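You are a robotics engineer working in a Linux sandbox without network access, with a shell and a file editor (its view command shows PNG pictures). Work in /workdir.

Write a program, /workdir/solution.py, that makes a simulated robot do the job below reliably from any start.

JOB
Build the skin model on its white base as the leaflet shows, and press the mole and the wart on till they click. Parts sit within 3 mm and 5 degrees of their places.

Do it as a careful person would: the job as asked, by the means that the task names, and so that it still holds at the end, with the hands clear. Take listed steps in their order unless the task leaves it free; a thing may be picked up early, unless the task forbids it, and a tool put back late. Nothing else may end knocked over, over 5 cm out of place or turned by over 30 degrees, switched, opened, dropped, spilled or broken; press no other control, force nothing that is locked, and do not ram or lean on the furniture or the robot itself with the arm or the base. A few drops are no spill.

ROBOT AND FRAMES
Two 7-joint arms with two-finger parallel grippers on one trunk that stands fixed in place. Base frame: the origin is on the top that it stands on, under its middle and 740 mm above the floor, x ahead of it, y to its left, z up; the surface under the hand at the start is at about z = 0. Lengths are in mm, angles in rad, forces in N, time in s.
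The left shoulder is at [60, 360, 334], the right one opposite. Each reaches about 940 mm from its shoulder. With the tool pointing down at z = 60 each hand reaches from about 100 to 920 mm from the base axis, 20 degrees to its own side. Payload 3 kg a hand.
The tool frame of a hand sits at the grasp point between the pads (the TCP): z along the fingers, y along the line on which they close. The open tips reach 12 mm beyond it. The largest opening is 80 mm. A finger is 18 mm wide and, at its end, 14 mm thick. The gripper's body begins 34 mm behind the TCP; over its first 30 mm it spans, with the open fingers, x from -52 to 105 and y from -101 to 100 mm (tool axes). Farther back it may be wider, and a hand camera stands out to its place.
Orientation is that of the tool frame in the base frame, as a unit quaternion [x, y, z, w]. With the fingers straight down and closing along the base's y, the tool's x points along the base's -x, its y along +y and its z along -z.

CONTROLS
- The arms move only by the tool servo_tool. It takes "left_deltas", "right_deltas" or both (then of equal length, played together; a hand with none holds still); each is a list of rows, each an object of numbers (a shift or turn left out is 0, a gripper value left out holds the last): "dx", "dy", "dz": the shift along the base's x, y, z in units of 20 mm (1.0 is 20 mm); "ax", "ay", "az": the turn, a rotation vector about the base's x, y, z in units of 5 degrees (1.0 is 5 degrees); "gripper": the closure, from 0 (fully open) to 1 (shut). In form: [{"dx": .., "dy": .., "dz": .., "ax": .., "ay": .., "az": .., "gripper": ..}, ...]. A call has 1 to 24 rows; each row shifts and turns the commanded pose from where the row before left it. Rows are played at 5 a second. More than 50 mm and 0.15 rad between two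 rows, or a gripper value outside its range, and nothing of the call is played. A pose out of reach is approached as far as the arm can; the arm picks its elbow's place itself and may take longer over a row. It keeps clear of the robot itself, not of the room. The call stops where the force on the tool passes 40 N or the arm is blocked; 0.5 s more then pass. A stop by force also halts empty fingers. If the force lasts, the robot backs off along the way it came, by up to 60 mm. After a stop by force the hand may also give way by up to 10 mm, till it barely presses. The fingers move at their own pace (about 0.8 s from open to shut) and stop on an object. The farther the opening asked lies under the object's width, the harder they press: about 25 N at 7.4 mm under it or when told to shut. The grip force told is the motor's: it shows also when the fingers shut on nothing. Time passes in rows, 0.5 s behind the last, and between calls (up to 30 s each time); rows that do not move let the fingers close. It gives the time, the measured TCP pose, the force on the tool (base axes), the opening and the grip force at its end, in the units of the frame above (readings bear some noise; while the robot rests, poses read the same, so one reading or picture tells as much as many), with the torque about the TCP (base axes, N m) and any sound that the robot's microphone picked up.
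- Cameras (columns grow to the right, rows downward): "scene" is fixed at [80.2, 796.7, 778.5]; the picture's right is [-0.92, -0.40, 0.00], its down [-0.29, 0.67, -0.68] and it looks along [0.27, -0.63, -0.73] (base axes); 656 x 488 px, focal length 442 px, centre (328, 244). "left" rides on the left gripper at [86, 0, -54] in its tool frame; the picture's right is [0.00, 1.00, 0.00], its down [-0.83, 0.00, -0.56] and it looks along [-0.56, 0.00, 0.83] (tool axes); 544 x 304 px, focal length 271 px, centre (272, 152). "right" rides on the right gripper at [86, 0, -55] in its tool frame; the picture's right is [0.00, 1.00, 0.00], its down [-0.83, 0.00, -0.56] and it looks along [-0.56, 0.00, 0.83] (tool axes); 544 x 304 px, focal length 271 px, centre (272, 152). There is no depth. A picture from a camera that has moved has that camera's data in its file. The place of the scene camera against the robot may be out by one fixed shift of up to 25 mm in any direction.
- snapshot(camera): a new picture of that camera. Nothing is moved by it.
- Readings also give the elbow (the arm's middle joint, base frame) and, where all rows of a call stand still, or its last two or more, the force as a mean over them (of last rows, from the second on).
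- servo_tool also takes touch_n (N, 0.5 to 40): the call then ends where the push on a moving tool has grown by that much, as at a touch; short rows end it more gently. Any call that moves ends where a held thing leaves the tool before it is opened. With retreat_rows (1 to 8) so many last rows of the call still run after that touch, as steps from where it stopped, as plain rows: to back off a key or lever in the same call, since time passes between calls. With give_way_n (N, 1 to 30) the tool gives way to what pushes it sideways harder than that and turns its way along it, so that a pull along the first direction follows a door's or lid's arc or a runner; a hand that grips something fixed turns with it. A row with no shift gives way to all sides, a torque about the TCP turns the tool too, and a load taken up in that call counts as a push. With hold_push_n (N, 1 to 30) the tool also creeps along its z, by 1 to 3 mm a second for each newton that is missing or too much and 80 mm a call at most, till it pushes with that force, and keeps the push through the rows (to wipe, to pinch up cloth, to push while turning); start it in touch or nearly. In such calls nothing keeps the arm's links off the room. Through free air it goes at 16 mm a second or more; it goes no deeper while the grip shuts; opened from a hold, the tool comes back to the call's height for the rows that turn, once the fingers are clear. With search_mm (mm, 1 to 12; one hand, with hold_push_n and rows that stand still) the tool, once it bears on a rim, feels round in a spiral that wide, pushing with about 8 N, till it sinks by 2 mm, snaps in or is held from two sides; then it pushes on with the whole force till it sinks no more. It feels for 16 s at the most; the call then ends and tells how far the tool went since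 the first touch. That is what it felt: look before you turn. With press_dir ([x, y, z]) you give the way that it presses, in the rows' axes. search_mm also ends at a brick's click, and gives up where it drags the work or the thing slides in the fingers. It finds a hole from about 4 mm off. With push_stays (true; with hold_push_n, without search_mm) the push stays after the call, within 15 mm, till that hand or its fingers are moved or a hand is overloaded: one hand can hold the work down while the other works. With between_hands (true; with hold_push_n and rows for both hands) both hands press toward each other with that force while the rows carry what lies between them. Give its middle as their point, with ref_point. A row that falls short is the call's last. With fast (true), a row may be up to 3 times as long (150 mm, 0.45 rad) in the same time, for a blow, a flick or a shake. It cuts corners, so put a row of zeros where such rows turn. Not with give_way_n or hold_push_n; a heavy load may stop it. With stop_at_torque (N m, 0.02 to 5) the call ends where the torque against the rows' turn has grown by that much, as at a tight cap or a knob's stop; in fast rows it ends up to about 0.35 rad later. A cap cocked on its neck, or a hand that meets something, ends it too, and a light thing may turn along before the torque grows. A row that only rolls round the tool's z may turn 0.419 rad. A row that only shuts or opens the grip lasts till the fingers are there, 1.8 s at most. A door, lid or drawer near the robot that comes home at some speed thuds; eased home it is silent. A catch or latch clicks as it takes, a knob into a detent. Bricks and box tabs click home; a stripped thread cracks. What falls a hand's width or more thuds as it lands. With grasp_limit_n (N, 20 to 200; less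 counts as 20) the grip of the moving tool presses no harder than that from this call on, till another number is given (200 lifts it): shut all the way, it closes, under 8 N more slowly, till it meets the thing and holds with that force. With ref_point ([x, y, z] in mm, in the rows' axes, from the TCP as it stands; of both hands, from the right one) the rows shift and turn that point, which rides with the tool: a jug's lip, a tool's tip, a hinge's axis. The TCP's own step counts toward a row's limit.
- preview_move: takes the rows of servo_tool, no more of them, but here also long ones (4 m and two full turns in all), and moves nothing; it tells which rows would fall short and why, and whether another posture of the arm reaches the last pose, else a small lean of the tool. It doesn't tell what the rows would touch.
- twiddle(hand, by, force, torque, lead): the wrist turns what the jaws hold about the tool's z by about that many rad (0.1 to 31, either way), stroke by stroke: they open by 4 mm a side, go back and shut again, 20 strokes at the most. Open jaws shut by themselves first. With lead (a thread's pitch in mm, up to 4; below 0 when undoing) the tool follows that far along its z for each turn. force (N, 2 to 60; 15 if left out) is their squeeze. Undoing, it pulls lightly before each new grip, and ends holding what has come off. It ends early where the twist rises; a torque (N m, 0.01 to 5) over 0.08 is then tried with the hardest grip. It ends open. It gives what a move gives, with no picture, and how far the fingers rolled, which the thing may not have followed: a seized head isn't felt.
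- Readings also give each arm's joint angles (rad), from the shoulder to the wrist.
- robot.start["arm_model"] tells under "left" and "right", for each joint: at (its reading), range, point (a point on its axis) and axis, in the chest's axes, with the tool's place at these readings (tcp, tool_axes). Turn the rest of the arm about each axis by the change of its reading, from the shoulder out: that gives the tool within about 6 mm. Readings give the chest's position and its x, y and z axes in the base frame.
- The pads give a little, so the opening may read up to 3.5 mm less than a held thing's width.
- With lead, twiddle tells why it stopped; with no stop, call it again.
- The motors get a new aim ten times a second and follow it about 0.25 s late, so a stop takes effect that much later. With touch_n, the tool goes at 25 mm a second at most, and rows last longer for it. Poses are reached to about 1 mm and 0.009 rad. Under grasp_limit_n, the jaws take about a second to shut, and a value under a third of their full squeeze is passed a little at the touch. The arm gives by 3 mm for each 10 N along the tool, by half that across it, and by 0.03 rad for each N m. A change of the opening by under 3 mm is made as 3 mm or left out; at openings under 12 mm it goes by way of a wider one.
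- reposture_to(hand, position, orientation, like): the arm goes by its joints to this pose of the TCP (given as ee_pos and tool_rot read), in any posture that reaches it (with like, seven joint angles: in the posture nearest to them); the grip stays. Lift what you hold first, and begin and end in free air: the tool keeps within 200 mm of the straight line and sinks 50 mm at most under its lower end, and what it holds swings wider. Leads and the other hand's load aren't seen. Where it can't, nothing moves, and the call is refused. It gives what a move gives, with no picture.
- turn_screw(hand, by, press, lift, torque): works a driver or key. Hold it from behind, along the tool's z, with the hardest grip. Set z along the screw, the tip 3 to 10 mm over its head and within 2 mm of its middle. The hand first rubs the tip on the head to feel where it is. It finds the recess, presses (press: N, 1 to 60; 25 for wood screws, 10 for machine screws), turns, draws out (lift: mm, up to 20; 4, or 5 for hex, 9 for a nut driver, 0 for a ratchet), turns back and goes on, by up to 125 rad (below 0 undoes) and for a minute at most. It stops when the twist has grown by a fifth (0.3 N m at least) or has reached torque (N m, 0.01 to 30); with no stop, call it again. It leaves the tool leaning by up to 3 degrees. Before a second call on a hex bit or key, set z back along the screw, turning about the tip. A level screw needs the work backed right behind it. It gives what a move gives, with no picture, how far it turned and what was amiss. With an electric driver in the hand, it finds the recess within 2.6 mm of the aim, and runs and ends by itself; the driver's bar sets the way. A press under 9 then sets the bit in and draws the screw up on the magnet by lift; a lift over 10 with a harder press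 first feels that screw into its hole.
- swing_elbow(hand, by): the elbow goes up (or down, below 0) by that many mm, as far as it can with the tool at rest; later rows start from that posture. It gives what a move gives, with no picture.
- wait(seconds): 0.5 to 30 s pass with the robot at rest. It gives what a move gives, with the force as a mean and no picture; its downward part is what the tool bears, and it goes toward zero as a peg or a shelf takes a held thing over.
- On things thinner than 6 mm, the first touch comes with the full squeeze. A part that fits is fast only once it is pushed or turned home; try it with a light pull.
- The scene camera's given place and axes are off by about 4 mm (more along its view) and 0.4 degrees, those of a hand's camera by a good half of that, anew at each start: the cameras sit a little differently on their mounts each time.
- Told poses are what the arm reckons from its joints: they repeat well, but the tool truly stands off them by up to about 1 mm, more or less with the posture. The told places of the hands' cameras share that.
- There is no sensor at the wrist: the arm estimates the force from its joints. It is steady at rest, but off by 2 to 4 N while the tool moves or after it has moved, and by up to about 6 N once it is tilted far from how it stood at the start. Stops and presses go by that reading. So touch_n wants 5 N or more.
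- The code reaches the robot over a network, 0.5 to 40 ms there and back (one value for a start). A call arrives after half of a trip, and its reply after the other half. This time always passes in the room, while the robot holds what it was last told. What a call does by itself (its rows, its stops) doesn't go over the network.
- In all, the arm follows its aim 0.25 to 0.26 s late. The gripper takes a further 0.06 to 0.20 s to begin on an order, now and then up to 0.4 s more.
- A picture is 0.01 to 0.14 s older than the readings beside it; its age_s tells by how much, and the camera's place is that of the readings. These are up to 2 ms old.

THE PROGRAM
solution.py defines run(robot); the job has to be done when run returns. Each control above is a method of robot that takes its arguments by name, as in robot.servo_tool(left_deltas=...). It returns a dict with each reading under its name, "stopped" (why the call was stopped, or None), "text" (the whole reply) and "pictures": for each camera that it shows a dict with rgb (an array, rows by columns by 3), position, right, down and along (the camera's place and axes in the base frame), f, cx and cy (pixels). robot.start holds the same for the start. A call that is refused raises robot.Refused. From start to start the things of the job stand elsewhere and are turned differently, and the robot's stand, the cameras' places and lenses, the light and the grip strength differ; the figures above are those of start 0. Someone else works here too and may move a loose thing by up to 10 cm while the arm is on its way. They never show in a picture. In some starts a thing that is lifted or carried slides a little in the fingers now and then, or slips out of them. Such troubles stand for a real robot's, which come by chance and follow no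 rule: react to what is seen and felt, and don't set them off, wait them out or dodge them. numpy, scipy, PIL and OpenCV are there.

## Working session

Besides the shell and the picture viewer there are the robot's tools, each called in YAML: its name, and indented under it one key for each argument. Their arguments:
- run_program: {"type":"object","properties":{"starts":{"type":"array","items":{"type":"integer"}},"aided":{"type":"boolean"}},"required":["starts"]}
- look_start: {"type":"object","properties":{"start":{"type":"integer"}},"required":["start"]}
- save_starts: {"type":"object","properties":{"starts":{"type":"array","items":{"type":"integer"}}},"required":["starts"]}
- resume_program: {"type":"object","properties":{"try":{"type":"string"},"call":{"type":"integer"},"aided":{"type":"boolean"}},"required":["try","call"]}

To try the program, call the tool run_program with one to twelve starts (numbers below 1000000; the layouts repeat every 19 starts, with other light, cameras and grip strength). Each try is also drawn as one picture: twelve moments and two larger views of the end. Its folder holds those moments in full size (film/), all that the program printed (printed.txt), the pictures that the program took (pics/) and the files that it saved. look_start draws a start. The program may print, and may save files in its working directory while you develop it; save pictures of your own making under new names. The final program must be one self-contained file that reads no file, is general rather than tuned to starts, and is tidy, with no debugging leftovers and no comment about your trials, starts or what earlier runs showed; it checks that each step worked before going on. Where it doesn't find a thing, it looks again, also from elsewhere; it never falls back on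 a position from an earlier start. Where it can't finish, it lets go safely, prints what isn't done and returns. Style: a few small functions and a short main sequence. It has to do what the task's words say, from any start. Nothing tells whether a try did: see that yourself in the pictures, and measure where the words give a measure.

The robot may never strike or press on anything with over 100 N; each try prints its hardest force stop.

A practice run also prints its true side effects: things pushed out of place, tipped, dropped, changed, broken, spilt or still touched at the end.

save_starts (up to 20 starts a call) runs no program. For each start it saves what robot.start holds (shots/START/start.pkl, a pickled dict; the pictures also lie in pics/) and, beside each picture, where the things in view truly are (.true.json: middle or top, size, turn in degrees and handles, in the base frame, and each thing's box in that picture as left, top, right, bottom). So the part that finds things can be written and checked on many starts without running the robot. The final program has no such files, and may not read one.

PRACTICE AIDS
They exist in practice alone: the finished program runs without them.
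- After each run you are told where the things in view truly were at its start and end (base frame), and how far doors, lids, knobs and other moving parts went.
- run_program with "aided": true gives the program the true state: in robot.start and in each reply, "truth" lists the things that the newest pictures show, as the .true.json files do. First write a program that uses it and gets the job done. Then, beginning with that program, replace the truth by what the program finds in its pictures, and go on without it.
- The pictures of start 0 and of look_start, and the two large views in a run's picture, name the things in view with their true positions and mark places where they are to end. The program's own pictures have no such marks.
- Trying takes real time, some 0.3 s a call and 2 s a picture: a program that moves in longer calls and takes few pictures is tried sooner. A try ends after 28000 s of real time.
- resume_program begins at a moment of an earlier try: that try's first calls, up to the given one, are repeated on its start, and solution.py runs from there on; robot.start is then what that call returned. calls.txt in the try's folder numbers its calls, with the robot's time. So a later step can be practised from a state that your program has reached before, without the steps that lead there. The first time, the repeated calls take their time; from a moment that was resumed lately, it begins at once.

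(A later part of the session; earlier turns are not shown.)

```bash
cd /workdir && cat src/c_arm.py src/d_move.py
```

```text
# ---------------------------------------------------------------- the arms

PALM = np.vstack([balls(12, (-10, 0, 10), np.linspace(-91, 91, 13), [-46]), balls(25, [0], np.linspace(-80, 80, 7), [-75]),
                  balls(12, (-40, -28), (-8, 8), (-56, -72)), balls(7, [44], [0], [-90]), balls(7, [56], [0], [-86]),
                  balls(7, [68], [0], [-79]), balls(20, [93], [0], [-68]), balls(50, [0], [0], (-135, -170, -205, -245))])
MAST = np.vstack([balls(50, [0], [0], (20, 55)), balls(17, (30, 47, 64), (-10, 10), [88]),
                  [(10 - 0.13 * z, 0, z, 32) for z in range(100, 900, 25)]])
STAND = np.vstack([balls(99, [0], [0], range(20, 150, 25)), balls(84, [0], [0], range(180, 340, 30)), balls(85, [-80], (-45, 45), [10])])


def hand_balls(gap):
    y = gap / 2 + 7
    return np.vstack([PALM, balls(7, (-3, 3), (-y, y), (5, -3, -11)), balls(11, [0], (-y - 5, y + 5), (-20, -30))])


def placed(poses, spheres):
    spheres = np.broadcast_to(spheres, (len(poses), *spheres.shape[-2:]))
    return np.concatenate([apply(poses, spheres[..., :3]), spheres[..., 3:]], 2)


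def gaps_between(first, second):
    """The least gap between two sets of balls, for each of a batch of postures."""
    a, b = first[..., :3], second[..., :3]
    square = (a * a).sum(-1)[..., :, None] + (b * b).sum(-1)[..., None, :] - 2 * a @ b.swapaxes(-1, -2)
    return (np.sqrt(np.maximum(square, 0)) - first[..., :, None, 3] - second[..., None, :, 3]).min((-1, -2))


def gaps_to(thing, pose, spheres):
    """The least gap between a thing at this pose and a set of balls, for each of a batch."""
    outside = np.array([np.maximum(np.abs(apply(inv(pose @ at), spheres[..., :3])) - half, 0) for at, half in thing.solids])
    return (np.sqrt(np.einsum('snki,snki->snk', outside, outside)) - spheres[..., 3]).min((0, 2))


class Chain:
    """The kinematics of one arm, for batches of postures."""

    def __init__(self, start, side):
        model, chest = start['arm_model'][side], np.array(start['chest position'])
        self.zero, (self.low, self.high) = np.array(model['at']), np.array(model['range']).T + [[0.06], [-0.06]]
        self.high[5] = 2.2  # beyond this the hand folds onto the forearm
        self.points, self.axes = model['point'] + chest, np.array(model['axis'])
        self.tool = frame(model['tcp'] + chest, Rotation.from_matrix(np.array(model['tool_axes']).T).as_rotvec(degrees=True))
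        self.skews = np.cross(np.eye(3), self.axes[:, None] / norm(self.axes, axis=1)[:, None, None])
        self.stand, self.outward = STAND + [*self.points[0, :2], 0, 0], np.sign(self.points[0, 1])

    def forward(self, q):
        """The tool poses, and a point and the direction of each joint's axis."""
        pose = np.tile(np.eye(4), (len(q), 1, 1))
        points, axes = np.zeros((2, len(q), 7, 3))
        for i, (skew, angle) in enumerate(zip(self.skews, (q - self.zero).T[..., None, None])):
            turn = pose[:, :3, :3]
            points[:, i], axes[:, i] = turn @ self.points[i] + pose[:, :3, 3], turn @ self.axes[i]
            pose[:, :3, :3] = turn @ (np.eye(3) + np.sin(angle) * skew + (1 - np.cos(angle)) * skew @ skew)
            pose[:, :3, 3] = points[:, i] - pose[:, :3, :3] @ self.points[i]
        return pose @ self.tool, points, axes

    def inverse(self, targets, q, rounds=25):
        """The postures near q that bring the tool to the targets, and whether they do."""
        for _ in range(rounds):
            tool, points, axes = self.forward(q)
            error = np.c_[(targets - tool)[:, :3, 3] / 300, np.cross(tool[:, :3, :3], targets[:, :3, :3], axis=1).sum(2) / 2]
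            rates = np.concatenate([np.cross(axes, tool[:, None, :3, 3] - points) / 300, axes], 2)
            for _ in range(2):  # the second time without the joints that push against their ends
                step = (rates @ np.linalg.solve(rates.swapaxes(1, 2) @ rates + 1e-3 * np.eye(6), error[..., None]))[..., 0]
                rates[(q >= self.high) & (step > 0) | (q <= self.low) & (step < 0)] = 0
            q = np.clip(q + step / np.maximum(1, np.abs(step).max(1, keepdims=True) / 0.4), self.low, self.high)
        return q, (norm(error, axis=1) < 0.003) & (np.einsum('nij,nij->n', tool[:, :3, :3], targets[:, :3, :3]) > 2.9)

    def seeds(self, targets, swings):
        """Rough postures for the targets, with the elbow swung sideways."""
        x, y = (targets[:, :2, 3] - self.points[0, :2]).T
        q = np.tile([0, 0.3, 0, 2.3, 0, 0.6, 0], (len(targets), 1))
        q[:, 0], q[:, 2] = np.arctan2(y, x) * self.axes[0, 2] - swings, swings
        tool, _, axes = self.forward(q)
        roll = np.arctan2((np.cross(tool[:, :3, 1], targets[:, :3, 1]) * axes[:, 6]).sum(1), (tool * targets)[:, :3, 1].sum(1))
        middle = (self.low[6] + self.high[6]) / 2
        q[:, 6] = (roll - middle + np.pi) % (2 * np.pi) - np.pi + middle
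        return np.clip(q, self.low, self.high)

    def body(self, q, hand):
        """Balls round the shoulder, the upper arm with the forearm, and the wrist with the hand."""
        tool, points, axes = self.forward(q)

        def along(start, way, steps, radius):
            centres = start[:, None] + way[:, None] * np.array(steps)[:, None]
            return np.concatenate([centres, np.full((*centres.shape[:2], 1), radius)], 2)
        shoulder, upper, elbow, wrist = points[:, 1:5].swapaxes(0, 1)
        inward = -self.outward * axes[:, 5]
        links = [along(shoulder, upper - shoulder, (0.4, 0.7, 1), 66), along(elbow, axes[:, 3], (-50, 0, 50), 66),
                 along(elbow, wrist - elbow, (0.2, 0.4, 0.6), 72), along(wrist + 80 * inward, elbow - wrist, (0.12, 0.24, 0.36), 50)]
        return (along(shoulder, axes[:, 1], (-74, -25, 25, 74), 55), np.concatenate(links, 1),
                np.concatenate([along(wrist, inward, (0, 38, 76), 55), placed(tool, hand)], 1))

class Arm(Chain):
    """One arm: plans ways that keep clear of all that is known, and moves along them."""

    SWINGS = (0, 0.7, -0.7, 1.3, -1.3)
    parked = np.array([0.3, -0.7, 0, 1.6, 0, 1, 0])  # folded over its own shoulder, whose narrow side faces the table

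    def __init__(self, cell, side):
        super().__init__(cell.robot.start, side)
        self.cell, self.side = cell, side
        self.load = self.hold = None  # the thing in the fingers, and its pose in the tool frame
        self.first_hold = self.first_seen = None  # that pose when it was taken: as reckoned, and as the camera showed it
        self.way_back = None  # to where the load was taken from
        self.base = None  # the pose of the model's base, as this arm measures it
        self.lens = inv(self.pose) @ camera_pose(cell.now['pictures'][side])
        self.mount = UPRIGHT  # how the camera sits off its told pose
        self.setbacks = []  # tool poses at which a step went wrong

    def reading(self, name):
        return np.array(self.cell.now[f'{self.side}_{name}'])

    @property
    def joints(self):
        return self.reading('joint angles')

    @property
    def pose(self):
        return frame(self.reading('ee_pos'), Rotation.from_quat(self.reading('tool_rot')).as_rotvec(degrees=True))

    @property
    def other(self):
        return next(arm for arm in self.cell.arms if arm is not self)

    def outline(self):
        hand = hand_balls(self.reading('finger_gap'))
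        if self.load:
            hand = np.vstack([hand, np.pad(apply(self.hold, self.load.hull), ((0, 0), (0, 1)))])
        return hand

    def room(self, q, hand, other_q, elsewhere={}, floor=0):
        """The clearance of each posture, with the other arm at other_q."""
        shoulder, links, wrist = self.body(q, hand)
        fixed = np.concatenate(self.other.body(other_q[None], hand_balls(80)[::6]), 1)[0] + [0, 0, 0, 25]
        moving = np.concatenate([links, wrist], 1)
        return np.min([gaps_between(wrist, self.stand), gaps_between(wrist, shoulder) - 22, gaps_between(moving, np.vstack([self.other.stand, fixed])),
                       self.cell.room(moving, elsewhere), (wrist[..., 2] - wrist[..., 3]).min(1) - max(floor, self.cell.floor)], 0)

    def reach(self, lane, hands, elsewhere={}, need=1.5):
        """For each way through the poses of lane, the best posture at its last pose and its cost; inf where none is clear."""
        count = len(lane[0])
        which, hands = np.arange(count), np.broadcast_to(hands, (count, *hands.shape[-2:]))
        for poses in lane:
            which = which[self.cell.room(placed(poses[which], hands[which]), elsewhere) > need]
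        swings = np.r_[self.SWINGS, np.full(self.cell.effort, np.nan)]
        q, which = np.tile(swings, len(which)), np.repeat(which, len(swings))
        q, cost = self.seeds(lane[0][which], q), np.zeros(len(which))
        q = np.where(np.isnan(q[:, :1]), self.cell.random.uniform(self.low, self.high, q.shape), q)
        for poses in lane:
            q, good = self.inverse(poses[which], q, 20 + self.cell.effort if poses is lane[0] else 6)
            q, which, cost = q[good], which[good], cost[good]
            room = self.room(q, hands[which], self.other.parked, elsewhere)
            strain = np.maximum(0, 0.25 - np.minimum(q - self.low, self.high - q)).sum(1)
            cost = np.maximum(cost, 6 / np.clip(room, 1.5, 30) + 5 * strain + 0.5 * np.abs(q[:, 2]) + 0.3 * np.abs(q[:, 4]))
            q, which, cost = q[room > need], which[room > need], cost[room > need]
        cost = cost + 0.1 * np.abs(q - self.joints).sum(1)
        for setback in self.setbacks:
            cost += 3 * (norm((lane[-1][which] - setback) / [1, 1, 1, 200], axis=(1, 2)) < 0.8)
        best, costs, order = np.zeros((count, 7)), np.full(count, np.inf), np.argsort(-cost)
        best[which[order]], costs[which[order]] = q[order], cost[order]
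        return best, costs

    def route(self, goal, tries=4):
        """Postures from here to the goal, with a clear straight line in joint space from each to the next."""
        hand, ends = self.outline(), np.array([self.joints, goal])
        slack = self.room(ends, hand, self.other.joints, floor=30) - 2

        def clear(q):
            return self.room(q, hand, self.other.joints, floor=30) > np.minimum(20, (slack + 80 * norm(q[:, None] - ends, axis=2)).min(1))
        line = np.linspace(*ends, 5)
        lifted = [self.inverse(raised(self.forward(line)[0], by), line, 8)[0] for by in (50, 120, 220)]
        scatter = np.clip(self.cell.random.normal(np.repeat(lifted[1], 10, 0), 0.45), self.low, self.high)
        nodes = np.vstack([*lifted, scatter])
        nodes = np.vstack([ends, nodes[clear(nodes)]])
        lengths, checked = norm((nodes[:, None] - nodes) * [3, 3, 2, 2, 1, 1, 0.5], axis=2) + 0.3, set()
        for _ in range(300):
            before, path = dijkstra(lengths, indices=1, return_predecessors=True)[1], [0]
            while path[-1] not in (1, -9999):
                path.append(before[path[-1]])
            if path[-1] != 1:
                break
            for a, b in zip(path, path[1:]):
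                steps = 2 + int(norm((nodes[a] - nodes[b]) * [3, 3, 2, 2, 1, 1, 0.5]) / 0.07)
                if (a, b) not in checked and not clear(np.linspace(nodes[a], nodes[b], steps)).all():
                    lengths[a, b] = lengths[b, a] = 0
                    break
                checked.add((a, b))
            else:
                return nodes[path]
        if not tries:
            raise Trouble(f'no clear way for the {self.side} arm')
        return self.route(goal, tries - 1)

    def travel(self, goal):
        if goal is not self.parked:
            self.other.park()
        way = self.route(goal)
        for start, end in zip(way, way[1:]):
            stops = np.linspace(start, end, 2 + int(np.abs(end - start)[:6].max() / 0.7))
            for here, there in zip(stops, stops[1:]):
                self.swing(here, there)

    def swing(self, start, end):
        """Goes by the joints, or along the same tool poses where the robot refuses that."""
        poses = self.forward(np.linspace(start, end, 24))[0]
        try:
            self.check(self.cell.call('reposture_to', hand=self.side, position=poses[-1, :3, 3].tolist(), like=end.tolist(),
                                      orientation=Rotation.from_matrix(poses[-1, :3, :3]).as_quat().tolist()))
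        except self.cell.robot.Refused:
            for pose in poses[[5, 11, 17, 23]]:
                self.go(pose, 25)

    def check(self, reply):
        if reply['stopped']:
            raise Trouble(f"the {self.side} arm stopped: {reply['stopped']}")

    def servo(self, rows, **options):
        return self.cell.call('servo_tool', **{f'{self.side}_deltas': rows}, **options)

    def shift(self, by, turn=(0, 0, 0), pace=12, **options):
        """Moves in a straight line, by pace mm a row. Returns the last reply."""
        count = 1 + int(max(norm(by) / pace, norm(turn) / 4))
        row = dict(zip(('dx', 'dy', 'dz', 'ax', 'ay', 'az'), (np.r_[np.divide(by, 20), np.divide(turn, 5)] / count).tolist()))
        for done in range(0, count, 24):
            reply = self.servo([row] * min(24, count - done), **options)
            if reply['stopped']:
                break
        return reply

    def go(self, target, pace=12):
        self.check(self.shift(*change(self.pose, target), pace))
        if norm(change(self.pose, target)[0]) > 6:
            raise Trouble(f'the {self.side} arm falls short')

    def settle(self, target):
        """Goes to the target as closely as the joints allow."""
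        self.go(target)
        for _ in range(2):
            shift, turn = change(self.pose, target)
            if norm(shift[:2]) > 0.5 or norm(turn) > 0.4:
                self.check(self.shift(shift, turn))

    def sink(self, height, pace, touch=13):
        """Feels its way straight down to a height; tells whether nothing was in the way."""
        for _ in range(6):
            before = self.pose[2, 3]
            if before < height + 0.8 or not self.shift((height - before) * Z, pace=pace, touch_n=touch)['stopped']:
                return True
            if self.pose[2, 3] > before - 0.5:
                break
        return False

    def rise(self, height):
        if height > self.pose[2, 3] + 1:
            self.check(self.shift((height - self.pose[2, 3]) * Z, pace=4))

    def leave(self, height):
        """Goes straight up to a height and then back along the fingers."""
        self.rise(height)
        self.check(self.shift(-55 * self.pose[:3, 2]))

    def fingers(self, gap):
        self.servo([{'gripper': float(np.clip(1 - gap / 80, 0, 1))}, {}])

    def look(self):
        return View(self, self.cell.call('snapshot', camera=self.side)['pictures'][self.side])

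    def park(self):
        if np.abs(self.parked - self.joints).max() > 0.15:
            self.travel(self.parked)


class Cell:
    """The robot, its latest readings and all that is known of the table."""

    def __init__(self, robot):
        self.robot, self.now = robot, dict(robot.start)
        self.arms = [Arm(self, 'left'), Arm(self, 'right')]
        self.parts = the_parts()
        for part in self.parts:
            part.grips = [grip for grip in part.grips if gaps_to(part, inv(grip.pose), hand_balls(grip.width + 8)[None]) > 1.5]
        self.things = {thing.name: thing for thing in self.parts + the_fixtures()}
        self.floor = 0  # the hands stay above this height while the table is not known
        self.effort = 0  # how many random postures are tried beside the usual ones
        self.clicked = False
        self.random = np.random.default_rng(0)

    def room(self, spheres, elsewhere={}):
        """How far each batch of balls is from the table and all on it. elsewhere gives other poses for things, or None."""
        gaps = [(spheres[..., 2] - spheres[..., 3]).min(1), gaps_between(spheres, MAST)]
        for thing in self.things.values():
            pose = elsewhere.get(thing, thing.pose)
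            gaps += [] if pose is None else [gaps_to(thing, pose, spheres)]
        return np.min(gaps, 0)

    def boxes(self, but=None):
        return [(thing.pose @ at, half) for thing in self.things.values() if thing.pose is not None and thing is not but for at, half in thing.solids]

    def call(self, control, **arguments):
        reply = getattr(self.robot, control)(**arguments)
        self.now.update(reply)
        heard = str(reply.get('heard'))
        self.clicked = 'pop' not in heard and (self.clicked or 'snap' in heard or 'click' in heard)
        return reply


def lane(poses, rise, drops=0):
    """The tool poses on the way out from grips: straight up, then back along the fingers."""
    low, top = poses + np.multiply.outer(drops, frame(Z) - UPRIGHT), raised(poses, rise)
    return [low, (low + top) / 2, top, top @ frame(-55 * Z)]
```

```bash
cd /workdir && cat src/e_see.py src/f_plan.py
```

```text
# ---------------------------------------------------------------- seeing

# log(red / green), log(blue / green) and log brightness, each less the table's
COLOURS = [('table', 0, 0, -0.1), ('white', 0.17, -0.15, 0.1), ('beige', 0.23, -0.28, 0.1), ('black', 0.13, -0.1, -1.1),
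           ('brown', 0.32, -0.16, -0.9), ('brown', 0.52, -0.36, -1.2), ('yellow', 0.36, -0.95, -0.1), ('yellow', 0.3, -0.62, 0.05),
           ('orange', 0.52, -0.52, -0.2), ('pink', 0.56, -0.06, 0), ('pink', 0.68, -0.1, -0.7), ('purple', 0.42, 0.26, -0.35),
           ('teal', -0.5, -0.09, -0.4), ('red', 1.15, -0.16, -0.6), ('blue', -0.07, 0.4, -0.5)]
# how far a pose may be off: along x, y and z, and about them
ON_TABLE, LOOSE, SLIDING = (40, 40, 0, 0, 0, 30), (10, 10, 0.5, 0.5, 0.5, 10), (0.1, 0.3, 0.5, 0, 0.3, 0)


def name_colours(image):
    """The name of each pixel's colour. The coolest of the widespread colours is the table's."""
    red, green, blue = np.log(cv2.GaussianBlur(image, (0, 0), 0.7) + 3).transpose(2, 0, 1)
    tints = np.dstack([red - green, blue - green, (red + green + blue) / 3])
    table = np.median(tints[np.abs(red - blue - np.percentile(red - blue, 12)) < 0.02], 0)
    for _ in range(2):
        table = np.median(tints[norm((tints - table)[..., :2], axis=2) < 0.08], 0)
    known = np.float32([colour[1:] for colour in COLOURS]) * (1, 1, 0.2)
    return np.array([colour[0] for colour in COLOURS])[((known ** 2).sum(1) - 2 * ((tints - table) * (1, 1, 0.2)) @ known.T).argmin(2)]


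def hidden(eye, points, boxes):
    """Which points lie behind one of the boxes, seen from the eye."""
    poses, halves = inv([at for at, _ in boxes]), np.array([half - (0.6, 0.6, 1.8) for _, half in boxes])[:, None]
    start = apply(poses, eye[None])
    ends = (np.array([-halves, halves]) - start) / (apply(poses, points) - start + 1e-9)
    return (np.maximum(ends.min(0).max(2), 0) < np.minimum(ends.max(0).min(2), 1)).any(0)


class View:
    """A picture from a hand's camera."""

    def __init__(self, arm, picture):
        self.arm, self.told = arm, camera_pose(picture)
        self.focal, self.centre = picture['f'], np.array([picture['cx'], picture['cy']]) - 0.5
        self.image = cv2.GaussianBlur(np.float32(picture['rgb']), (0, 0), 0.7)
        self.colours, self.masks = name_colours(self.image), {}
        half, tools = arm.reading('finger_gap') / 2, (arm.pose, arm.pose @ frame(turn=180 * Z))
        self.fingers = [solid((-12, half + inner, top), (12, half + outer, tip), tool)
                        for inner, outer, top, tip in ((-0.6, 17, -14, 14), (5, 34, -50, -2)) for tool in tools]

    @property
    def pose(self):
        return self.told @ self.arm.mount

    def mask(self, colours):
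        if colours not in self.masks:
            self.masks[colours] = cv2.GaussianBlur(np.float32(np.isin(self.colours, colours.split())), (0, 0), 0.7)
        return self.masks[colours]

    def pixels(self, points):
        local = apply(inv(self.pose), points)
        return self.centre + self.focal * local[..., :2] / np.maximum(local[..., 2:], 1)

    def at_height(self, pixel, height):
        ray = self.pose[:3, :3] @ np.r_[pixel - self.centre, self.focal]
        return self.pose[:3, 3] + ray * (height - self.pose[2, 3]) / min(ray[2], -1)

    def shows(self, points, thing=None):
        """Which points are in the picture, with no finger and no other thing before them."""
        shown = (np.abs(self.pixels(points) - self.centre) < self.centre - 3).all(1)
        shown[shown] = ~hidden(self.pose[:3, 3], points[shown], self.fingers + self.arm.cell.boxes(but=thing))
        return shown

    def outline(self, thing, pose, edges, rim_only=False):
        """The edge samples that should show: their points, and steps of one pixel that lead outward across them."""
        points, along, *faces = moved(pose, edges).swapaxes(0, 1)
        sight = unit(self.pose[:3, 3] - points)
        least, most = np.sort((faces * sight).sum(2), 0)
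        smooth, across = ~along.any(1), np.cross(along, sight)
        sharp = (norm(across, axis=1) > 0.3) & ((least * most < 0) | (least > 0.15) & (not rim_only))
        across = np.where(smooth[:, None], faces[0], unit(across) * np.copysign(1, (across * sum(faces)).sum(1, keepdims=True)))
        keep = sharp | smooth & (np.abs(least) < 0.1) & (np.abs(edges[:, 2]).max(1) < 1)
        keep[keep] = self.shows(points[keep], thing)
        points, across = points[keep], across[keep]
        return points, across / norm(self.pixels(points + across) - self.pixels(points), axis=1, keepdims=True)

    def profiles(self, image, points, steps, offsets):
        """The image's values along the steps, at these offsets from the points."""
        pixels = np.float32(self.pixels(points[:, None] + steps[:, None] * np.array(offsets)[:, None]))
        values = cv2.remap(image, pixels, None, cv2.INTER_LINEAR, borderMode=cv2.BORDER_REPLICATE) if len(points) else pixels[..., 0]
        return np.atleast_3d(values)

    def measure(self, points, steps, reach, colours=None):
        """By how many steps each edge lies off, and how clear it is. With colours, the edge is where those end."""
        offsets = np.arange(-reach - 1, reach + 1.1, 0.5)
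        values = self.profiles(self.mask(colours) if colours else self.image, points, steps, offsets)
        drop, offsets = values[:, :-4] - values[:, 4:], offsets[2:-2]
        strength = np.maximum(drop[..., 0], 0) * 2 if colours else norm(drop, axis=2) / 25
        best = (strength * np.exp(-(offsets / reach) ** 2)).argmax(1)
        peak = strength ** 4 * (np.abs(offsets - offsets[best, None]) < 1.6) + 1e-12
        return peak @ offsets / peak.sum(1), np.minimum(strength[np.arange(len(best)), best], 1)


def camera_pose(picture):
    turn = Rotation.from_matrix(np.transpose([picture['right'], picture['down'], picture['along']]))
    return frame(picture['position'], turn.as_rotvec(degrees=True))


def rates(axes, points, steps):
    """By how many steps the points move as the axes shift by a mm or turn by a degree."""
    arms, steps = apply(inv(axes), points), steps @ axes[:3, :3] / (steps ** 2).sum(1, keepdims=True)
    return np.c_[steps, np.radians(np.cross(arms, steps))]


def fit(views, thing, pose, reaches, by_colour=False, freedom=ON_TABLE, axes=None, mount=(0,) * 6):
    """Moves a pose, along and about the axes, till the thing's edges lie on the pictures'. With mount, the camera's seat moves too."""
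    axes, scale, total = frame(pose[:3, 3]) if axes is None else axes, np.r_[freedom, mount], np.zeros(12)
    edges = thing.shape if by_colour or thing.marks is None else np.vstack([thing.shape, thing.marks])
    for reach in reaches:
        rows = []
        for view in views:
            points, steps = view.outline(thing, pose, edges, by_colour)
            offsets, clear = view.measure(points, steps, reach, by_colour and thing.colours)
            rows.append(np.c_[rates(axes, points, steps), -rates(view.pose, points, steps), offsets, clear ** 2 * 100 / (len(points) + 50)])
        rows, step = np.vstack(rows), np.zeros(12)
        slopes, offsets = rows[:, :12] * scale, rows[:, 12]
        for tolerance in np.array([1, 0.5, 0.25, 0.15]) * reach:
            weighted = slopes.T * rows[:, 13] / (1 + ((offsets - slopes @ step) / tolerance) ** 2)
            step = np.linalg.solve(weighted @ slopes + np.eye(12), weighted @ offsets - total)
        total += step
        shift, turn, camera_shift, camera_turn = (step * scale).reshape(4, 3)
        pose = axes @ frame(shift, turn) @ inv(axes) @ pose
        views[0].arm.mount = views[0].arm.mount @ frame(camera_shift, camera_turn)
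    return pose


def likeness(views, thing, pose):
    """The share of the thing's outline at which its colour ends, less where little has that colour within; and how much of it the views show."""
    rims, fill, seen = [], [], 0
    for view in views:
        points, steps = view.outline(thing, pose, thing.shape, True)
        own, table = (view.profiles(view.mask(colours), points, steps, (-2.5, -1, 1.5, 3))[..., 0] for colours in (thing.colours, 'table'))
        rims.append((own[:, :2].max(1) - own[:, 2:].min(1) > 0.4) | (table[:, 2:].max(1) - table[:, :2].min(1) > 0.6))
        points, along, normals, _ = moved(pose, thing.shape).swapaxes(0, 1)
        points = points[~along.any(1) & ((unit(view.pose[:3, 3] - points) * normals).sum(1) > 0.4)]
        shown = view.shows(points, thing)
        fill.append(view.profiles(view.mask(thing.colours), points[shown], 0 * points[shown], [0]).ravel())
        seen += shown.sum() / max(1, len(shown))
    rims, fill = np.concatenate(rims), np.concatenate(fill)
    return (rims.mean() * min(1, fill.mean() / 0.6), seen) if len(rims) and len(fill) else (0, 0)


def marked(view, thing, pose):
    """How much speaks for the thing's marks or its relief being where this pose puts them."""
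    if thing.relief is not None:
        points = apply(pose, thing.relief)
        points = points[view.shows(points, thing) & ~hidden(view.pose[:3, 3], points, [(pose @ thing.solids[0][0], thing.solids[0][1])])]
        return (0.5 - view.profiles(view.mask(thing.colours + ' table'), points, 0 * points, [0])).sum()
    return 0 if thing.marks is None else (view.measure(*view.outline(thing, pose, thing.marks), 1.5)[1] - 0.6).sum()


def right_way_round(views, thing, pose):
    turned = pose @ frame(turn=180 * Z)
    return turned if sum(marked(view, thing, turned) - marked(view, thing, pose) for view in views) > 1 else pose


def refine(views, thing, pose, freedom, axes=None):
    return fit(views, thing, fit(views, thing, pose, (12, 6, 3), True, freedom, axes), (3, 2, 1.5), False, freedom, axes)


def shown_at(views, thing, pose):
    """Whether the views have this pose in sight, and each one that has shows the thing there."""
    shares = [share for share, seen in (likeness([view], thing, pose) for view in views) if seen > 0.2]
    return min(shares, default=0) > 0.4


# ---------------------------------------------------------------- choosing arms and grips

Option = namedtuple('Option', 'cost grip posture')  # the posture is that from which the hand goes in
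Way = namedtuple('Way', 'cost arm grip start target end final')  # start and end are the postures over the two ends
TO_TAKE, TO_LEAVE = 18, 8  # by how much the fingers open beyond the part's width


def headroom(part):
    """How far the part has to go straight up to come free."""
    return max(part.lift, part.travel + (part.goal - part.pose)[2, 3] if on_model(part, part.pose) else 0)


def options(arm, part, pose, rise, spread, drops=0):
    """The grips that the arm can reach on the part at this pose, the cheapest first."""
    tools = np.array([pose @ grip.pose for grip in part.grips])
    hands = np.array([hand_balls(grip.width + spread) for grip in part.grips])
    postures, costs = arm.reach(lane(tools, rise, drops), hands, {part: pose})
    costs += [grip.cost / 2 for grip in part.grips]
    return [Option(costs[i], part.grips[i], postures[i]) for i in np.argsort(costs) if costs[i] < np.inf]


def ways_home(arm, part):
    """For each kind of grip, the cheapest one at the part's place."""
    homes = options(arm, part, arm.base @ part.place, part.travel, TO_LEAVE, [grip.drop for grip in part.grips])
    return {home.grip.kind: home for home in homes[::-1]}


def free_spots(cell, part):
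    """Poses in which the part could stand on the table, clear of everything."""
    spots = np.array([frame((x, y, -part.hull[:, 2].min()), yaw * Z)
                      for x, y, yaw in grid(range(250, 551, 50), range(-450, 451, 50), range(0, 360, 45))])
    outline = np.c_[part.hull[::3, :2], np.full((len(part.hull[::3]), 2), (45, 40))]
    spots = spots[cell.room(placed(spots, outline), {part: None}) > 1]
    return spots[np.argsort(norm(spots[:, :2, 3] - (part.pose[:2, 3] + (400, 0)) / 2, axis=1) + cell.random.uniform(0, 300, len(spots)))[:100]]


def free_holes(cell, part):
    """Poses in which a hair could stand: turned any way, in its follicle or on the rest."""
    seats = [cell.things['base'].pose @ part.place] + [cell.things['rest'].pose @ seat for seat in part.seats]
    free = [seat for seat in seats if cell.room(placed(seat[None], balls(1, [0], [0], [50])), {part: None}) > 0]
    return np.array([seat @ frame(turn=yaw * Z) for seat in free for yaw in range(0, 360, 15)])


def stage_costs(arm, part, spots, choices, spread):
    """For each spot, the best of these options: its cost, its index and its posture."""
    tools = (spots[:, None] @ np.array([choice.grip.pose for choice in choices])).reshape(-1, 4, 4)
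    hands = np.tile([hand_balls(choice.grip.width + spread) for choice in choices], (len(spots), 1, 1))
    postures, costs = arm.reach(lane(tools, part.lift), hands, {part: None})
    costs = costs.reshape(len(spots), -1) + [choice.cost for choice in choices]
    best = costs.argmin(1)
    return costs.min(1), best, postures.reshape(len(spots), -1, 7)[np.arange(len(spots)), best]


def relays(cell, part, ups, homes):
    """Ways to set the part down where one of the arms can take it on to its place."""
    spots = free_spots(cell, part) if part.stances else free_holes(cell, part)
    count, onward = 500 // max(1, len(spots)), np.full(len(spots), np.inf)
    for arm in (arm for arm in cell.arms if homes[arm] and len(spots)):
        onward = np.minimum(onward, stage_costs(arm, part, spots, sorted(homes[arm].values(), key=lambda home: home.cost)[:count], TO_TAKE)[0])
    for arm in (arm for arm in cell.arms if ups[arm] and len(spots)):
        costs, best, postures = stage_costs(arm, part, raised(spots, 1), ups[arm][:count], TO_LEAVE)
        i = np.argmin(costs + onward)
        _, grip, start = ups[arm][best[i]]
        yield Way(costs[i] + onward[i], arm, grip, start, spots[i], postures[i], False)


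def ways(cell, part):
    ups = {arm: options(arm, part, part.pose, headroom(part), TO_TAKE) for arm in cell.arms}
    homes = {arm: ways_home(arm, part) for arm in cell.arms}
    direct = [Way(up.cost + home.cost, arm, up.grip, up.posture, arm.base @ part.place @ home.grip.pose @ inv(up.grip.pose), home.posture, True)
              for arm in cell.arms for up in ups[arm] if (home := homes[arm].get(up.grip.kind))]
    return direct if any(way.cost < 9 for way in direct) else direct + list(relays(cell, part, ups, homes))


def choose(cell, part):
    """The best way to bring the part to its place, or at least nearer to it."""
    for cell.effort in 0, 25:
        good = [way for way in ways(cell, part) if way.cost < np.inf]
        cell.effort = 0
        if good:
            return min(good, key=lambda way: way.cost)
    raise Trouble(f'no way to bring the {part.name} to its place')
```

```bash
cd /workdir && cat src/g_find.py src/h_track.py
```

```text
# ---------------------------------------------------------------- finding things

def viewpoints(arm, point, distance, thing=None):
    """Postures from which the camera has the point in sight, with their costs and headings."""
    headings, tilts, extra = grid(np.arange(0, 360, 30) + arm.cell.random.uniform(0, 30), (-15, 0, 20), (0, 70)).T
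    tools = np.array([aimed(point, heading, tilt) @ frame(-arm.lens[:3, 3] - (distance + more) * arm.lens[:3, 2])
                      for heading, tilt, more in zip(headings, tilts, extra)])
    postures, costs = arm.reach([tools], arm.outline(), need=12)
    return postures, costs + extra / 35 + np.abs(tilts - 10) / 30 + 6 * hidden(point, (tools @ arm.lens)[:, :3, 3], arm.cell.boxes(but=thing)), headings


def look_round(arms, point, distance, count, thing=None):
    """Views of the point from several sides, by the arm that gets there best."""
    options = {arm: viewpoints(arm, point, distance, thing) for arm in arms}
    arm = min(arms, key=lambda arm: np.minimum(np.sort(options[arm][1])[:6], 20).sum())
    (postures, costs, headings), views = options[arm], []
    while len(views) < count and costs.min() < np.inf:
        best = costs.argmin()
        arm.travel(postures[best])
        views.append(arm.look())
        nearness = np.cos(np.radians(headings - headings[best]))
        costs += np.where(nearness > 0, 4, 1) * nearness ** 2
        costs[best] = np.inf
    return views


def middle(thing, pose):
    return apply(pose, thing.shape[:, 0]).mean(0)


def on_patches(view, thing):
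    """Poses that put the thing on a patch of its colour and of about its size."""
    mask = cv2.morphologyEx(np.uint8(view.mask(thing.colours) > 0.5), cv2.MORPH_OPEN, np.ones((3, 3)))
    count, labels, stats, centres = cv2.connectedComponentsWithStats(mask)
    around = (cv2.dilate(np.uint16(labels), np.ones((15, 15))) * (1 - mask)).ravel()
    on_table = (np.bincount(around, view.mask('table').ravel() - 0.25, count) > 0) | (thing.name == 'tub')
    for stance, (area, centre) in product(thing.stances, zip(stats[1:, 4][on_table[1:]], centres[1:][on_table[1:]])):
        inner = middle(thing, stance)
        point = view.at_height(centre, inner[2])
        full = cv2.contourArea(cv2.convexHull(np.float32(view.pixels(apply(stance, thing.shape[::5, 0]) - inner + point))))
        if max(25, 0.25 * full) < area < 2 * full and -50 < point[0] < 800 and abs(point[1]) < 900 and view.shows(point[None], thing)[0]:
            yield from (frame(point, yaw * Z) @ frame(-inner) @ stance for yaw in thing.yaws)


def on_model(part, pose):
    return part.goal is not None and norm((part.goal - pose)[:2, 3]) < 15


def spun(thing, pose):
    return [frame(pose[:3, 3], yaw * Z) @ frame(-pose[:3, 3]) @ pose for yaw in thing.yaws]


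def guesses(cell, views, thing):
    """Poses to start from: in its seats, stuck above its goal, or free on the table."""
    if thing.name == 'leaflet':
        return [frame((x, y, 0), -90 * Z) for x, y in grid((560, 630, 700), range(-400, 401, 100))]
    rest = cell.things['rest'].pose
    seats = [] if rest is None else [pose for seat in thing.seats for pose in spun(thing, rest @ seat)]
    stuck = [] if thing.goal is None else [raised(thing.goal, height) for height in (0, 7, 14, 21)]
    core = np.pad(0.3 * thing.hull.mean(0) + 0.7 * thing.hull, ((0, 0), (0, 1)))
    free = [pose for view in views for pose in on_patches(view, thing) if cell.room(placed(pose[None], core), {thing: None}) > 0]
    return seats + stuck + free


def best_pose(cell, views, thing, starts, enough):
    """Of the poses that the starts lead to, that in which the views show the thing best; None if none is good enough."""
    scores, tried = {enough: None}, []
    twins = [middle(twin, twin.pose) for twin in cell.parts if twin is not thing and twin.colours == thing.colours and twin.pose is not None]
    for start in starts:
        if any(norm(start[:3, 3] - old[:3, 3]) < 6 and np.abs(start - old)[:3, :3].max() < 0.2 for old in tried):
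            continue
        tried.append(start)
        near = [view for view in views if view.shows(apply(start, thing.shape[::7, 0]), thing).mean() > 0.1]
        if near:
            pose = fit(near, thing, start, (50, 25, 12, 6, 3) if thing.name == 'leaflet' else (10, 5, 3), True)
            if all(norm(middle(thing, pose) - twin) > 15 for twin in twins):
                share, seen = likeness(near, thing, pose)
                scores[share * seen / (seen + 0.3)] = pose
    find.score=max(scores); find.all={k:p for k,p in scores.items() if p is not None}  #DBG
    pose = scores[max(scores)]
    return pose if pose is None or on_model(thing, pose) else right_way_round(views, thing, pose)


def find(cell, views, thing, enough=0.5):
    return best_pose(cell, views, thing, guesses(cell, views, thing), enough)


def calibrate(views, base):
    """Finds how the camera sits on the hand, and where that hand has the base."""
    pose = fit(views, base, base.pose, (12, 8, 5), True, mount=(3, 3, 3, 0.5, 0.5, 0.5))
    return fit(views, base, pose, (4, 3, 2, 2), freedom=(40, 40, 0.5, 0.1, 0.1, 30), mount=(3, 3, 3, 0.5, 0.5, 0.5))


# ---------------------------------------------------------------- keeping track of the table

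LOOKOUTS = ((160, 580, 0), (500, 560, 0), (700, 480, 90), (470, 130, 0), (200, 130, 0))


def overview(cell):
    return [view for arm in cell.arms for x, y, z in LOOKOUTS for view in look_round([arm], np.array([x, y * arm.outward, z]), 470, 1)]


def find_all(cell, views, things, rounds=3):
    """Finds the things, with a new round of views while one is missing."""
    for attempt in range(rounds):
        if attempt and any(thing.pose is None for thing in things):
            views += overview(cell)
        for thing in things:
            thing.pose = find(cell, views, thing) if thing.pose is None else thing.pose


def gauge(arm, base):
    """Has the arm measure the base and its own camera. Returns the views."""
    views = []
    for _ in range(3):
        views += look_round([arm], base.pose[:3, 3] + 30 * Z, 260, 5, base)
        arm.mount = UPRIGHT
        arm.base = calibrate(views, base) if views else base.pose
        if likeness(views, base, arm.base)[0] > 0.6:
            return views
    raise Trouble(f'the {arm.side} camera does not show the base')


def survey(cell):
    leaflet, tub, base, rest = (cell.things[name] for name in ('leaflet', 'tub', 'base', 'rest'))
    for arm in cell.arms:
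        x, y, z = arm.pose[:3, 3]
        arm.go(aimed((min(x, 440), y, max(z, 310)), 0), 30)
    cell.floor = 280
    views = overview(cell)
    find_all(cell, views, [leaflet, base])
    if base.pose is None or leaflet.pose is None:
        raise Trouble('the base or the leaflet is not to be seen')
    cell.floor = 150
    for arm in cell.arms[::-1]:
        views += gauge(arm, base)
        base.pose = arm.base
    find_all(cell, views, [tub, rest], 2)
    if rest.pose is not None:
        views += look_round(cell.arms, rest.pose[:3, 3] + 30 * Z, 280, 2, rest)
        rest.pose = refine(views, rest, rest.pose, ON_TABLE)
    find_all(cell, views, cell.parts)
    cell.floor = 0


def notice(cell, views):
    """Follows the loose things that someone has moved."""
    for thing in [cell.things['rest']] + cell.parts:
        if thing.goal is None and thing.pose is not None and not shown_at(views, thing, thing.pose):
            pose = find(cell, views, thing, 0.7)
            if pose is not None and norm(pose[:3, 3] - thing.pose[:3, 3]) < 140:
                thing.pose = pose


def inspect(cell, part):
    """Measures the part's pose in close views; tells whether it is there."""
    part.near = middle(part, part.pose)
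    views = look_round(cell.arms, part.near, 150 + 0.6 * np.ptp(part.hull, axis=0).max(), 2, part)
    notice(cell, views)
    pose = best_pose(cell, views, part, [part.pose] if part.stances and on_model(part, part.pose) else spun(part, part.pose), 0.35)
    if pose is None:
        return False
    part.pose = refine(views, part, pose, ON_TABLE if apply(pose, part.hull)[:, 2].min() < 3 else LOOSE)
    return len(views) > 1 and shown_at(views, part, part.pose)


def locate(cell, part):
    """Makes sure where the part is. Where it isn't as thought, looks for it near by and then everywhere."""
    for attempt in range(5):
        if attempt or part.pose is None:
            views = overview(cell) if attempt > 2 or part.near is None else look_round(cell.arms, part.near, 330, 3, part)
            notice(cell, views)
            pose = find(cell, views, part)
            part.pose = part.pose if pose is None else pose
        if part.pose is not None and inspect(cell, part):
            return
    raise Lost(f'the {part.name} is not to be found')


def confirm(arm, part):
    """The part's pose by a picture from where the hand is."""
    views = [arm.look()]
    pose = refine(views, part, part.pose, (1, 1, 0, 0, 0, 1))
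    if not shown_at(views, part, pose) or np.abs(apply(pose - part.pose, part.hull)).max() > 6:
        raise Trouble(f'the {part.name} has moved')
    return pose


def seen_hold(arm):
    """The pose in the tool frame in which the camera shows the held part."""
    closing = np.degrees(np.arctan2(-arm.pose[0, 1], arm.pose[1, 1]))
    return inv(arm.pose) @ refine([arm.look()], arm.load, arm.pose @ arm.first_hold, SLIDING, frame(arm.pose[:3, 3], closing * Z))


def check_hold(arm):
    """Makes sure that the part is in the fingers, and allows for how it has slid since it was taken."""
    if arm.reading('finger_gap') < 2.5:
        raise Trouble(f'the {arm.load.name} is not in the fingers')
    arm.hold = seen_hold(arm) @ inv(arm.first_seen) @ arm.first_hold
```

```bash
cd /workdir && cat src/i_job.py dev/z_dbg.py dev/truth.py; ls dev runs
```

```text
# ---------------------------------------------------------------- handling the parts

NUDGES = ((0, 0), (0, 0), (1.5, 0), (-1.5, 0), (0, 1.5), (0, -1.5), (2, 2), (-2, -2), (2, -2), (-2, 2))


def grasp(arm, part, grip):
    before = inv(arm.pose) @ part.pose
    arm.fingers(0)
    if not 2.5 < arm.reading('finger_gap') < grip.width + 3:
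        arm.fingers(grip.width + TO_TAKE)
        raise Trouble(f'the fingers missed the {part.name}')
    arm.hold = arm.first_hold = frame((before - inv(grip.pose))[:3, 3] * (1, 0, 1)) @ inv(grip.pose)
    arm.load, part.pose = part, None
    arm.first_seen = seen_hold(arm)


def pick(way, part):
    arm, rise = way.arm, headroom(part)
    arm.fingers(way.grip.width + TO_TAKE)
    arm.travel(way.start)
    part.pose = confirm(arm, part)
    height = (part.pose @ way.grip.pose)[2, 3]
    try:
        arm.go(raised(part.pose @ way.grip.pose, rise))
        part.pose = confirm(arm, part)
        arm.settle(raised(part.pose @ way.grip.pose, rise))
        if not (arm.sink(height + 8, 3) and arm.sink(height, 1.5)):
            raise Trouble(f'something is in the way to the {part.name}')
        confirm(arm, part)
        arm.way_back = way._replace(target=part.pose, end=way.start, final=False)
        grasp(arm, part, way.grip)
    finally:
        arm.leave(height + rise)


def lower(arm, seat, top, beyond):
    """Feels its way down from top to a little beyond the seat; tells whether it got there."""
    for height, pace in (max(top - 12, seat + 4), 1), (seat + 4, 2.5), (seat - beyond, 0.5):
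        if not arm.sink(height, pace):
            break
    return arm.pose[2, 3] < seat + 3.5


def press(arm):
    """Presses down till it clicks, as hard as a push fit may take, and eases off again."""
    for _ in range(14):
        if not arm.cell.clicked and arm.reading('force')[2] < 31:
            arm.check(arm.shift(-Z, pace=0.5))
    arm.check(arm.shift(0.3 * max(0, arm.reading('force')[2]) * Z, pace=2))


def press_with_tips(arm, cap):
    apex = apply(cap.pose, cap.shape[:, 0])[:, 2].max() * Z + cap.pose[:3, 3] * (1, 1, 0)
    tool, tip = arm.pose, np.array([-9 * np.clip(10 * arm.pose[2, 0], -1, 1), 0, 12])
    tool[:3, 3] = apex - tool[:3, :3] @ tip
    arm.rise(tool[2, 3] + 8)
    arm.fingers(0)
    arm.settle(raised(tool, 8))
    arm.sink(tool[2, 3] - 3, 0.5, 8)
    press(arm)
    arm.rise(tool[2, 3] + 8)


def insert(way, part):
    """Brings the held part down to its target, a little to one side where it catches."""
    arm = way.arm
    rise, drop = (part.travel, way.grip.drop) if way.final else (part.lift, 0)
    for x, y in NUDGES:
        arm.go(frame((x, y, rise)) @ way.target @ inv(arm.hold))
        check_hold(arm)
        tool = frame((x, y, 0)) @ way.target @ inv(arm.hold)
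        arm.settle(raised(tool, rise))
        if lower(arm, tool[2, 3] + drop, tool[2, 3] + rise, -2 if way.final and part.clicks else 1.5 * (not drop)):
            return tool[2, 3] + rise
        arm.rise(tool[2, 3] + rise)
    arm.leave(0)
    raise Trouble(f'the {part.name} does not go in')


def put(way, part):
    arm, cell = way.arm, way.arm.cell
    part.goal = way.target if way.final else None
    arm.travel(way.end)
    cell.clicked = False
    top = insert(way, part)
    if way.final and part.clicks:
        press(arm)
    arm.fingers(way.grip.width + TO_LEAVE)
    arm.load, part.pose = None, way.target
    if way.final and part.clicks and not cell.clicked:
        arm.rise(top)
        press_with_tips(arm, part)
    arm.leave(top)


def let_go(arm):
    """Frees the hand: takes what it still holds back to where it came from, or else sets it down gently."""
    part = arm.load
    if part and arm.reading('finger_gap') > 2.5:
        try:
            return put(arm.way_back, part)
        except Trouble:
            height = arm.pose[2, 3]
            if arm.reading('finger_gap') > 2.5:
                arm.sink(0, 1.5)
                arm.fingers(arm.way_back.grip.width + TO_LEAVE)
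                arm.leave(height)
    if part:
        arm.load, part.near = None, arm.pose[:3, 3] * (1, 1, 0)
        arm.rise(150)


def in_place(part, allowance):
    """Whether the part was seen at its goal, within that share of the tolerance."""
    if part.goal is None or part.clicks:
        return False
    shift, turn = change(part.goal, part.pose)
    return norm(shift[:2]) < 3 and abs(shift[2]) < 3 and norm(turn) < 5 and abs(turn[2]) < 5 * allowance


def install(cell, part):
    """Looks where the part is and moves it on, till it is seen in its place."""
    for attempt in range(9):
        try:
            locate(cell, part)
            if in_place(part, 0.4 + 0.15 * attempt):
                return
            way = choose(cell, part)
            pick(way, part)
            put(way, part)
            if way.final and part.clicks and cell.clicked:
                return
        except Trouble as trouble:
            for arm in cell.arms:
                let_go(arm)
            if isinstance(trouble, Lost):
                raise
            print(f'Once more, as {trouble}.')
    raise Trouble(f'the {part.name} could not be put in its place')


def run(robot):
    cell = Cell(robot)
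    to_do = list(cell.parts)
    try:
        survey(cell)
        while to_do:
            install(cell, to_do[0])
            to_do.pop(0)
        for hair in cell.things['left hair'], cell.things['right hair']:
            install(cell, hair)
        for arm in cell.arms:
            arm.park()
    except Trouble as trouble:
        print(f"Stopped, as {trouble}. Not done: {', '.join(part.name for part in to_do) or 'the last check'}.")

import pickle,sys,time,traceback
np.set_printoptions(suppress=True,precision=1,linewidth=200)
LOG=[]; TR=[[]]; CELL=[None]; DBG=[]
def say(*a): DBG.append('%4.0f #%d c%d '%(CELL[0].now['t'],len(LOG)-1,NC[0])+' '.join(str(x) for x in a))
NC=[0]
_call=Cell.call
def call(s,control,**k):
    CELL[0]=s
    try: r=_call(s,control,**k)
    except s.robot.Refused as e: say('refused',control,str(e)[:80]); raise
    finally: NC[0]+=1
    if r.get('truth'): TR[0]=r['truth']
    if r.get('heard'): say('heard',r['heard'])
    if r.get('stopped'): say('stop',sys._getframe(3).f_code.co_name,r['stopped'][:110],[ (a.pose[:3,3],a.reading('force')) for a in s.arms if a.side+'_deltas' in k or k.get('hand')==a.side])
    return r
Cell.call=call
def look(arm):
    r=arm.cell.call('snapshot',camera=arm.side); f=sys._getframe(1); names=[]
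    while f and f.f_code.co_name not in('run','_run'): names.append(f.f_code.co_name); part=f.f_locals.get('part'); f=f.f_back
    LOG.append(dict(tag=' '.join(n for n in names if n not in('wrap','<listcomp>','look_round')),part=CUR[0],hand=arm.side,pic=r['pictures'][arm.side],pose=arm.pose,truth=r.get('truth'),gap=float(arm.reading('finger_gap')),hold=arm.hold if arm.load else None,q=arm.joints,
        things={n:t.pose for n,t in arm.cell.things.items()},goals={n:t.goal for n,t in arm.cell.things.items()},mounts=[a.mount for a in arm.cell.arms],bases=[a.base for a in arm.cell.arms]))
    return View(arm,r['pictures'][arm.side])
Arm.look=look; CUR=['']
def terr(th,pose,truth=None):
    c=[t for t in truth or TR[0] if t['name'] in TN and th.name in TN[t['name']]]
    if not c or pose is None: return '-'
    t=min(c,key=lambda t:norm(true_pose(t)[:3,3]-pose[:3,3])); T=true_pose(t)
    off=inv(T)@np.r_[t['centre'],1]; d=(pose@off)[:3]-t['centre']; y=change(T,pose)[1][2]
    if th.name in('artery','vein'): y=(np.degrees(np.arctan2(pose[1,1],pose[0,1])-np.arctan2(T[1,1],T[0,1]))+90)%180-90
    if th.name in('mole','wart','tub'): y=0
    return 'err %s tilt %s/%.0f'%(np.r_[d,y],t['tilt'],np.degrees(np.arccos(min(1,pose[2,2]))))
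def hook(name,after):
    f=globals()[name]
    def wrap(*a,**k):
        try: r=f(*a,**k)
        except Trouble as e: say('TROUBLE in',name,e); raise
        after(r,*a); return r
    globals()[name]=wrap
def _survey(r,cell):
    seen=list({(t['name'],tuple(t['centre'])):t for l in LOG for t in l['truth'] or []}.values())
    for n,t in cell.things.items():
        if n!='wall': say('survey',n,None if t.pose is None else t.pose[:3,3],terr(t,t.pose,seen))
    for a in cell.arms: say('gauge',a.side,terr(cell.things['base'],a.base,seen),'mount',*change(UPRIGHT,a.mount))
hook('survey',_survey)
hook('inspect',lambda r,cell,p:say('inspect',p.name,r,'%.2f'%find.score,p.pose[:3,3],terr(p,p.pose),*(('off goal',*change(p.goal,p.pose)) if p.goal is not None else ())))
hook('confirm',lambda r,arm,p:say('  confirm',terr(p,r)))
hook('check_hold',lambda r,arm:say('  hold',terr(arm.load,arm.pose@arm.hold),'gap',arm.reading('finger_gap'),'slid',*change(arm.first_hold,arm.hold)))
hook('choose',lambda w,cell,p:say('choose',p.name,w.arm.side,'%.1f'%w.cost,w.grip.pose[:3,3],w.grip.pose[:3,2],'' if w.final else 'RELAY %s'%w.target[:3,3]))
hook('lower',lambda r,arm,seat,*a:say('  lower',r,'%.1f'%(arm.pose[2,3]-seat),arm.reading('force')))
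hook('press',lambda r,arm:say('  press',arm.cell.clicked,arm.reading('force'),'grip',arm.reading('gripper_force')))
for n in ('pick','put','locate'): hook(n,lambda *a:0)
_install=install
def install(cell,part): CUR[0]=part.name; _install(cell,part); say('DONE',part.name)
_run=run
def run(robot):
    t0=time.process_time()
    try: _run(robot)
    except Exception: print(traceback.format_exc()[-600:])
    finally:
        say('end cpu %.0f'%(time.process_time()-t0)); open('dbg.txt','w').write('\n'.join(DBG)+'\n'); pickle.dump(LOG,open('log.pkl','wb'))
TN={'fat layer':['fat'],'dermis layer':['dermis'],'outer skin layer':['skin'],'hair follicle':['left follicle','right follicle'],'sweat gland':['gland'],'model artery':['artery'],'model vein':['vein'],'model hair':['left hair','right hair'],'model mole':['mole'],'model wart':['wart'],'skin model base':['base'],'model parts rest':['rest'],'leaflet':['leaflet'],'model wipes tub':['tub']}
def true_pose(t):
    n=TN[t['name']][0]; c=np.array(t['centre'],float); off=np.array([0,0,-t['size'][2]/2])
    if 'foll' in n or n=='gland': off[1]=1.5
    if 'hair' in n: off[0]=-6.5
    if n in('artery','vein'): off[2]=0
    T=frame(c,t['yaw']*Z)@frame(off)
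    if abs(T[2,3])<0.8: T[2,3]=0
    return T
def set_truth(cell,truth):
    used={}
    for t in truth:
        if t['name'] not in TN: continue
        k=used.get(t['name'],0); used[t['name']]=k+1
        if k<len(TN[t['name']]): cell.things[TN[t['name']][k]].pose=true_pose(t)
dev:
ba.py
ba1.py
c1.py
calL.pkl
calR.pkl
d2.py
d3.py
diag.py
draw.py
e1.py
e10.py
e2.py
e3.py
e4.py
e5.py
e6.py
e7.py
e8.py
e9.py
kin0.py
lay.py
layouts.pkl
lib0.py
load.py
m1.py
m2.py
mk.sh
mklay.py
mont.py
plan1.py
plan2.py
plan3.py
rect.py
sc.py
sc2.py
sc3.py
show.py
sum7.sh
t1.py
t2.py
t3.py
t4.py
t5.py
t6.py
t7.py
t8.py
t9.py
tri.py
truth.py
vis.py
x_prev.py
x_rep.py
z1.py
z_dbg.py

runs:
002_start5
003_start5
004_start5
005_start5
006_start0
007_start9
008_start16
009_start5
010_start5
011_start16
011_start5
012_start5
013_start12
013_start24
013_start3
013_start8
014_start0
014_start1
014_start2
014_start3
014_start4
014_start6
014_start7
014_start9
015_start10
015_start11
015_start13
016_start14
016_start15
016_start16
016_start17
016_start18
016_start19
016_start20
016_start21
016_start22
016_start23
016_start26
016_start28
017_start3
017_start8
018_start10
018_start11
018_start3
018_start8
019_start11
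019_start3
020_start3
021_start10
021_start11
021_start13
021_start14
021_start15
021_start16
021_start17
021_start9
```

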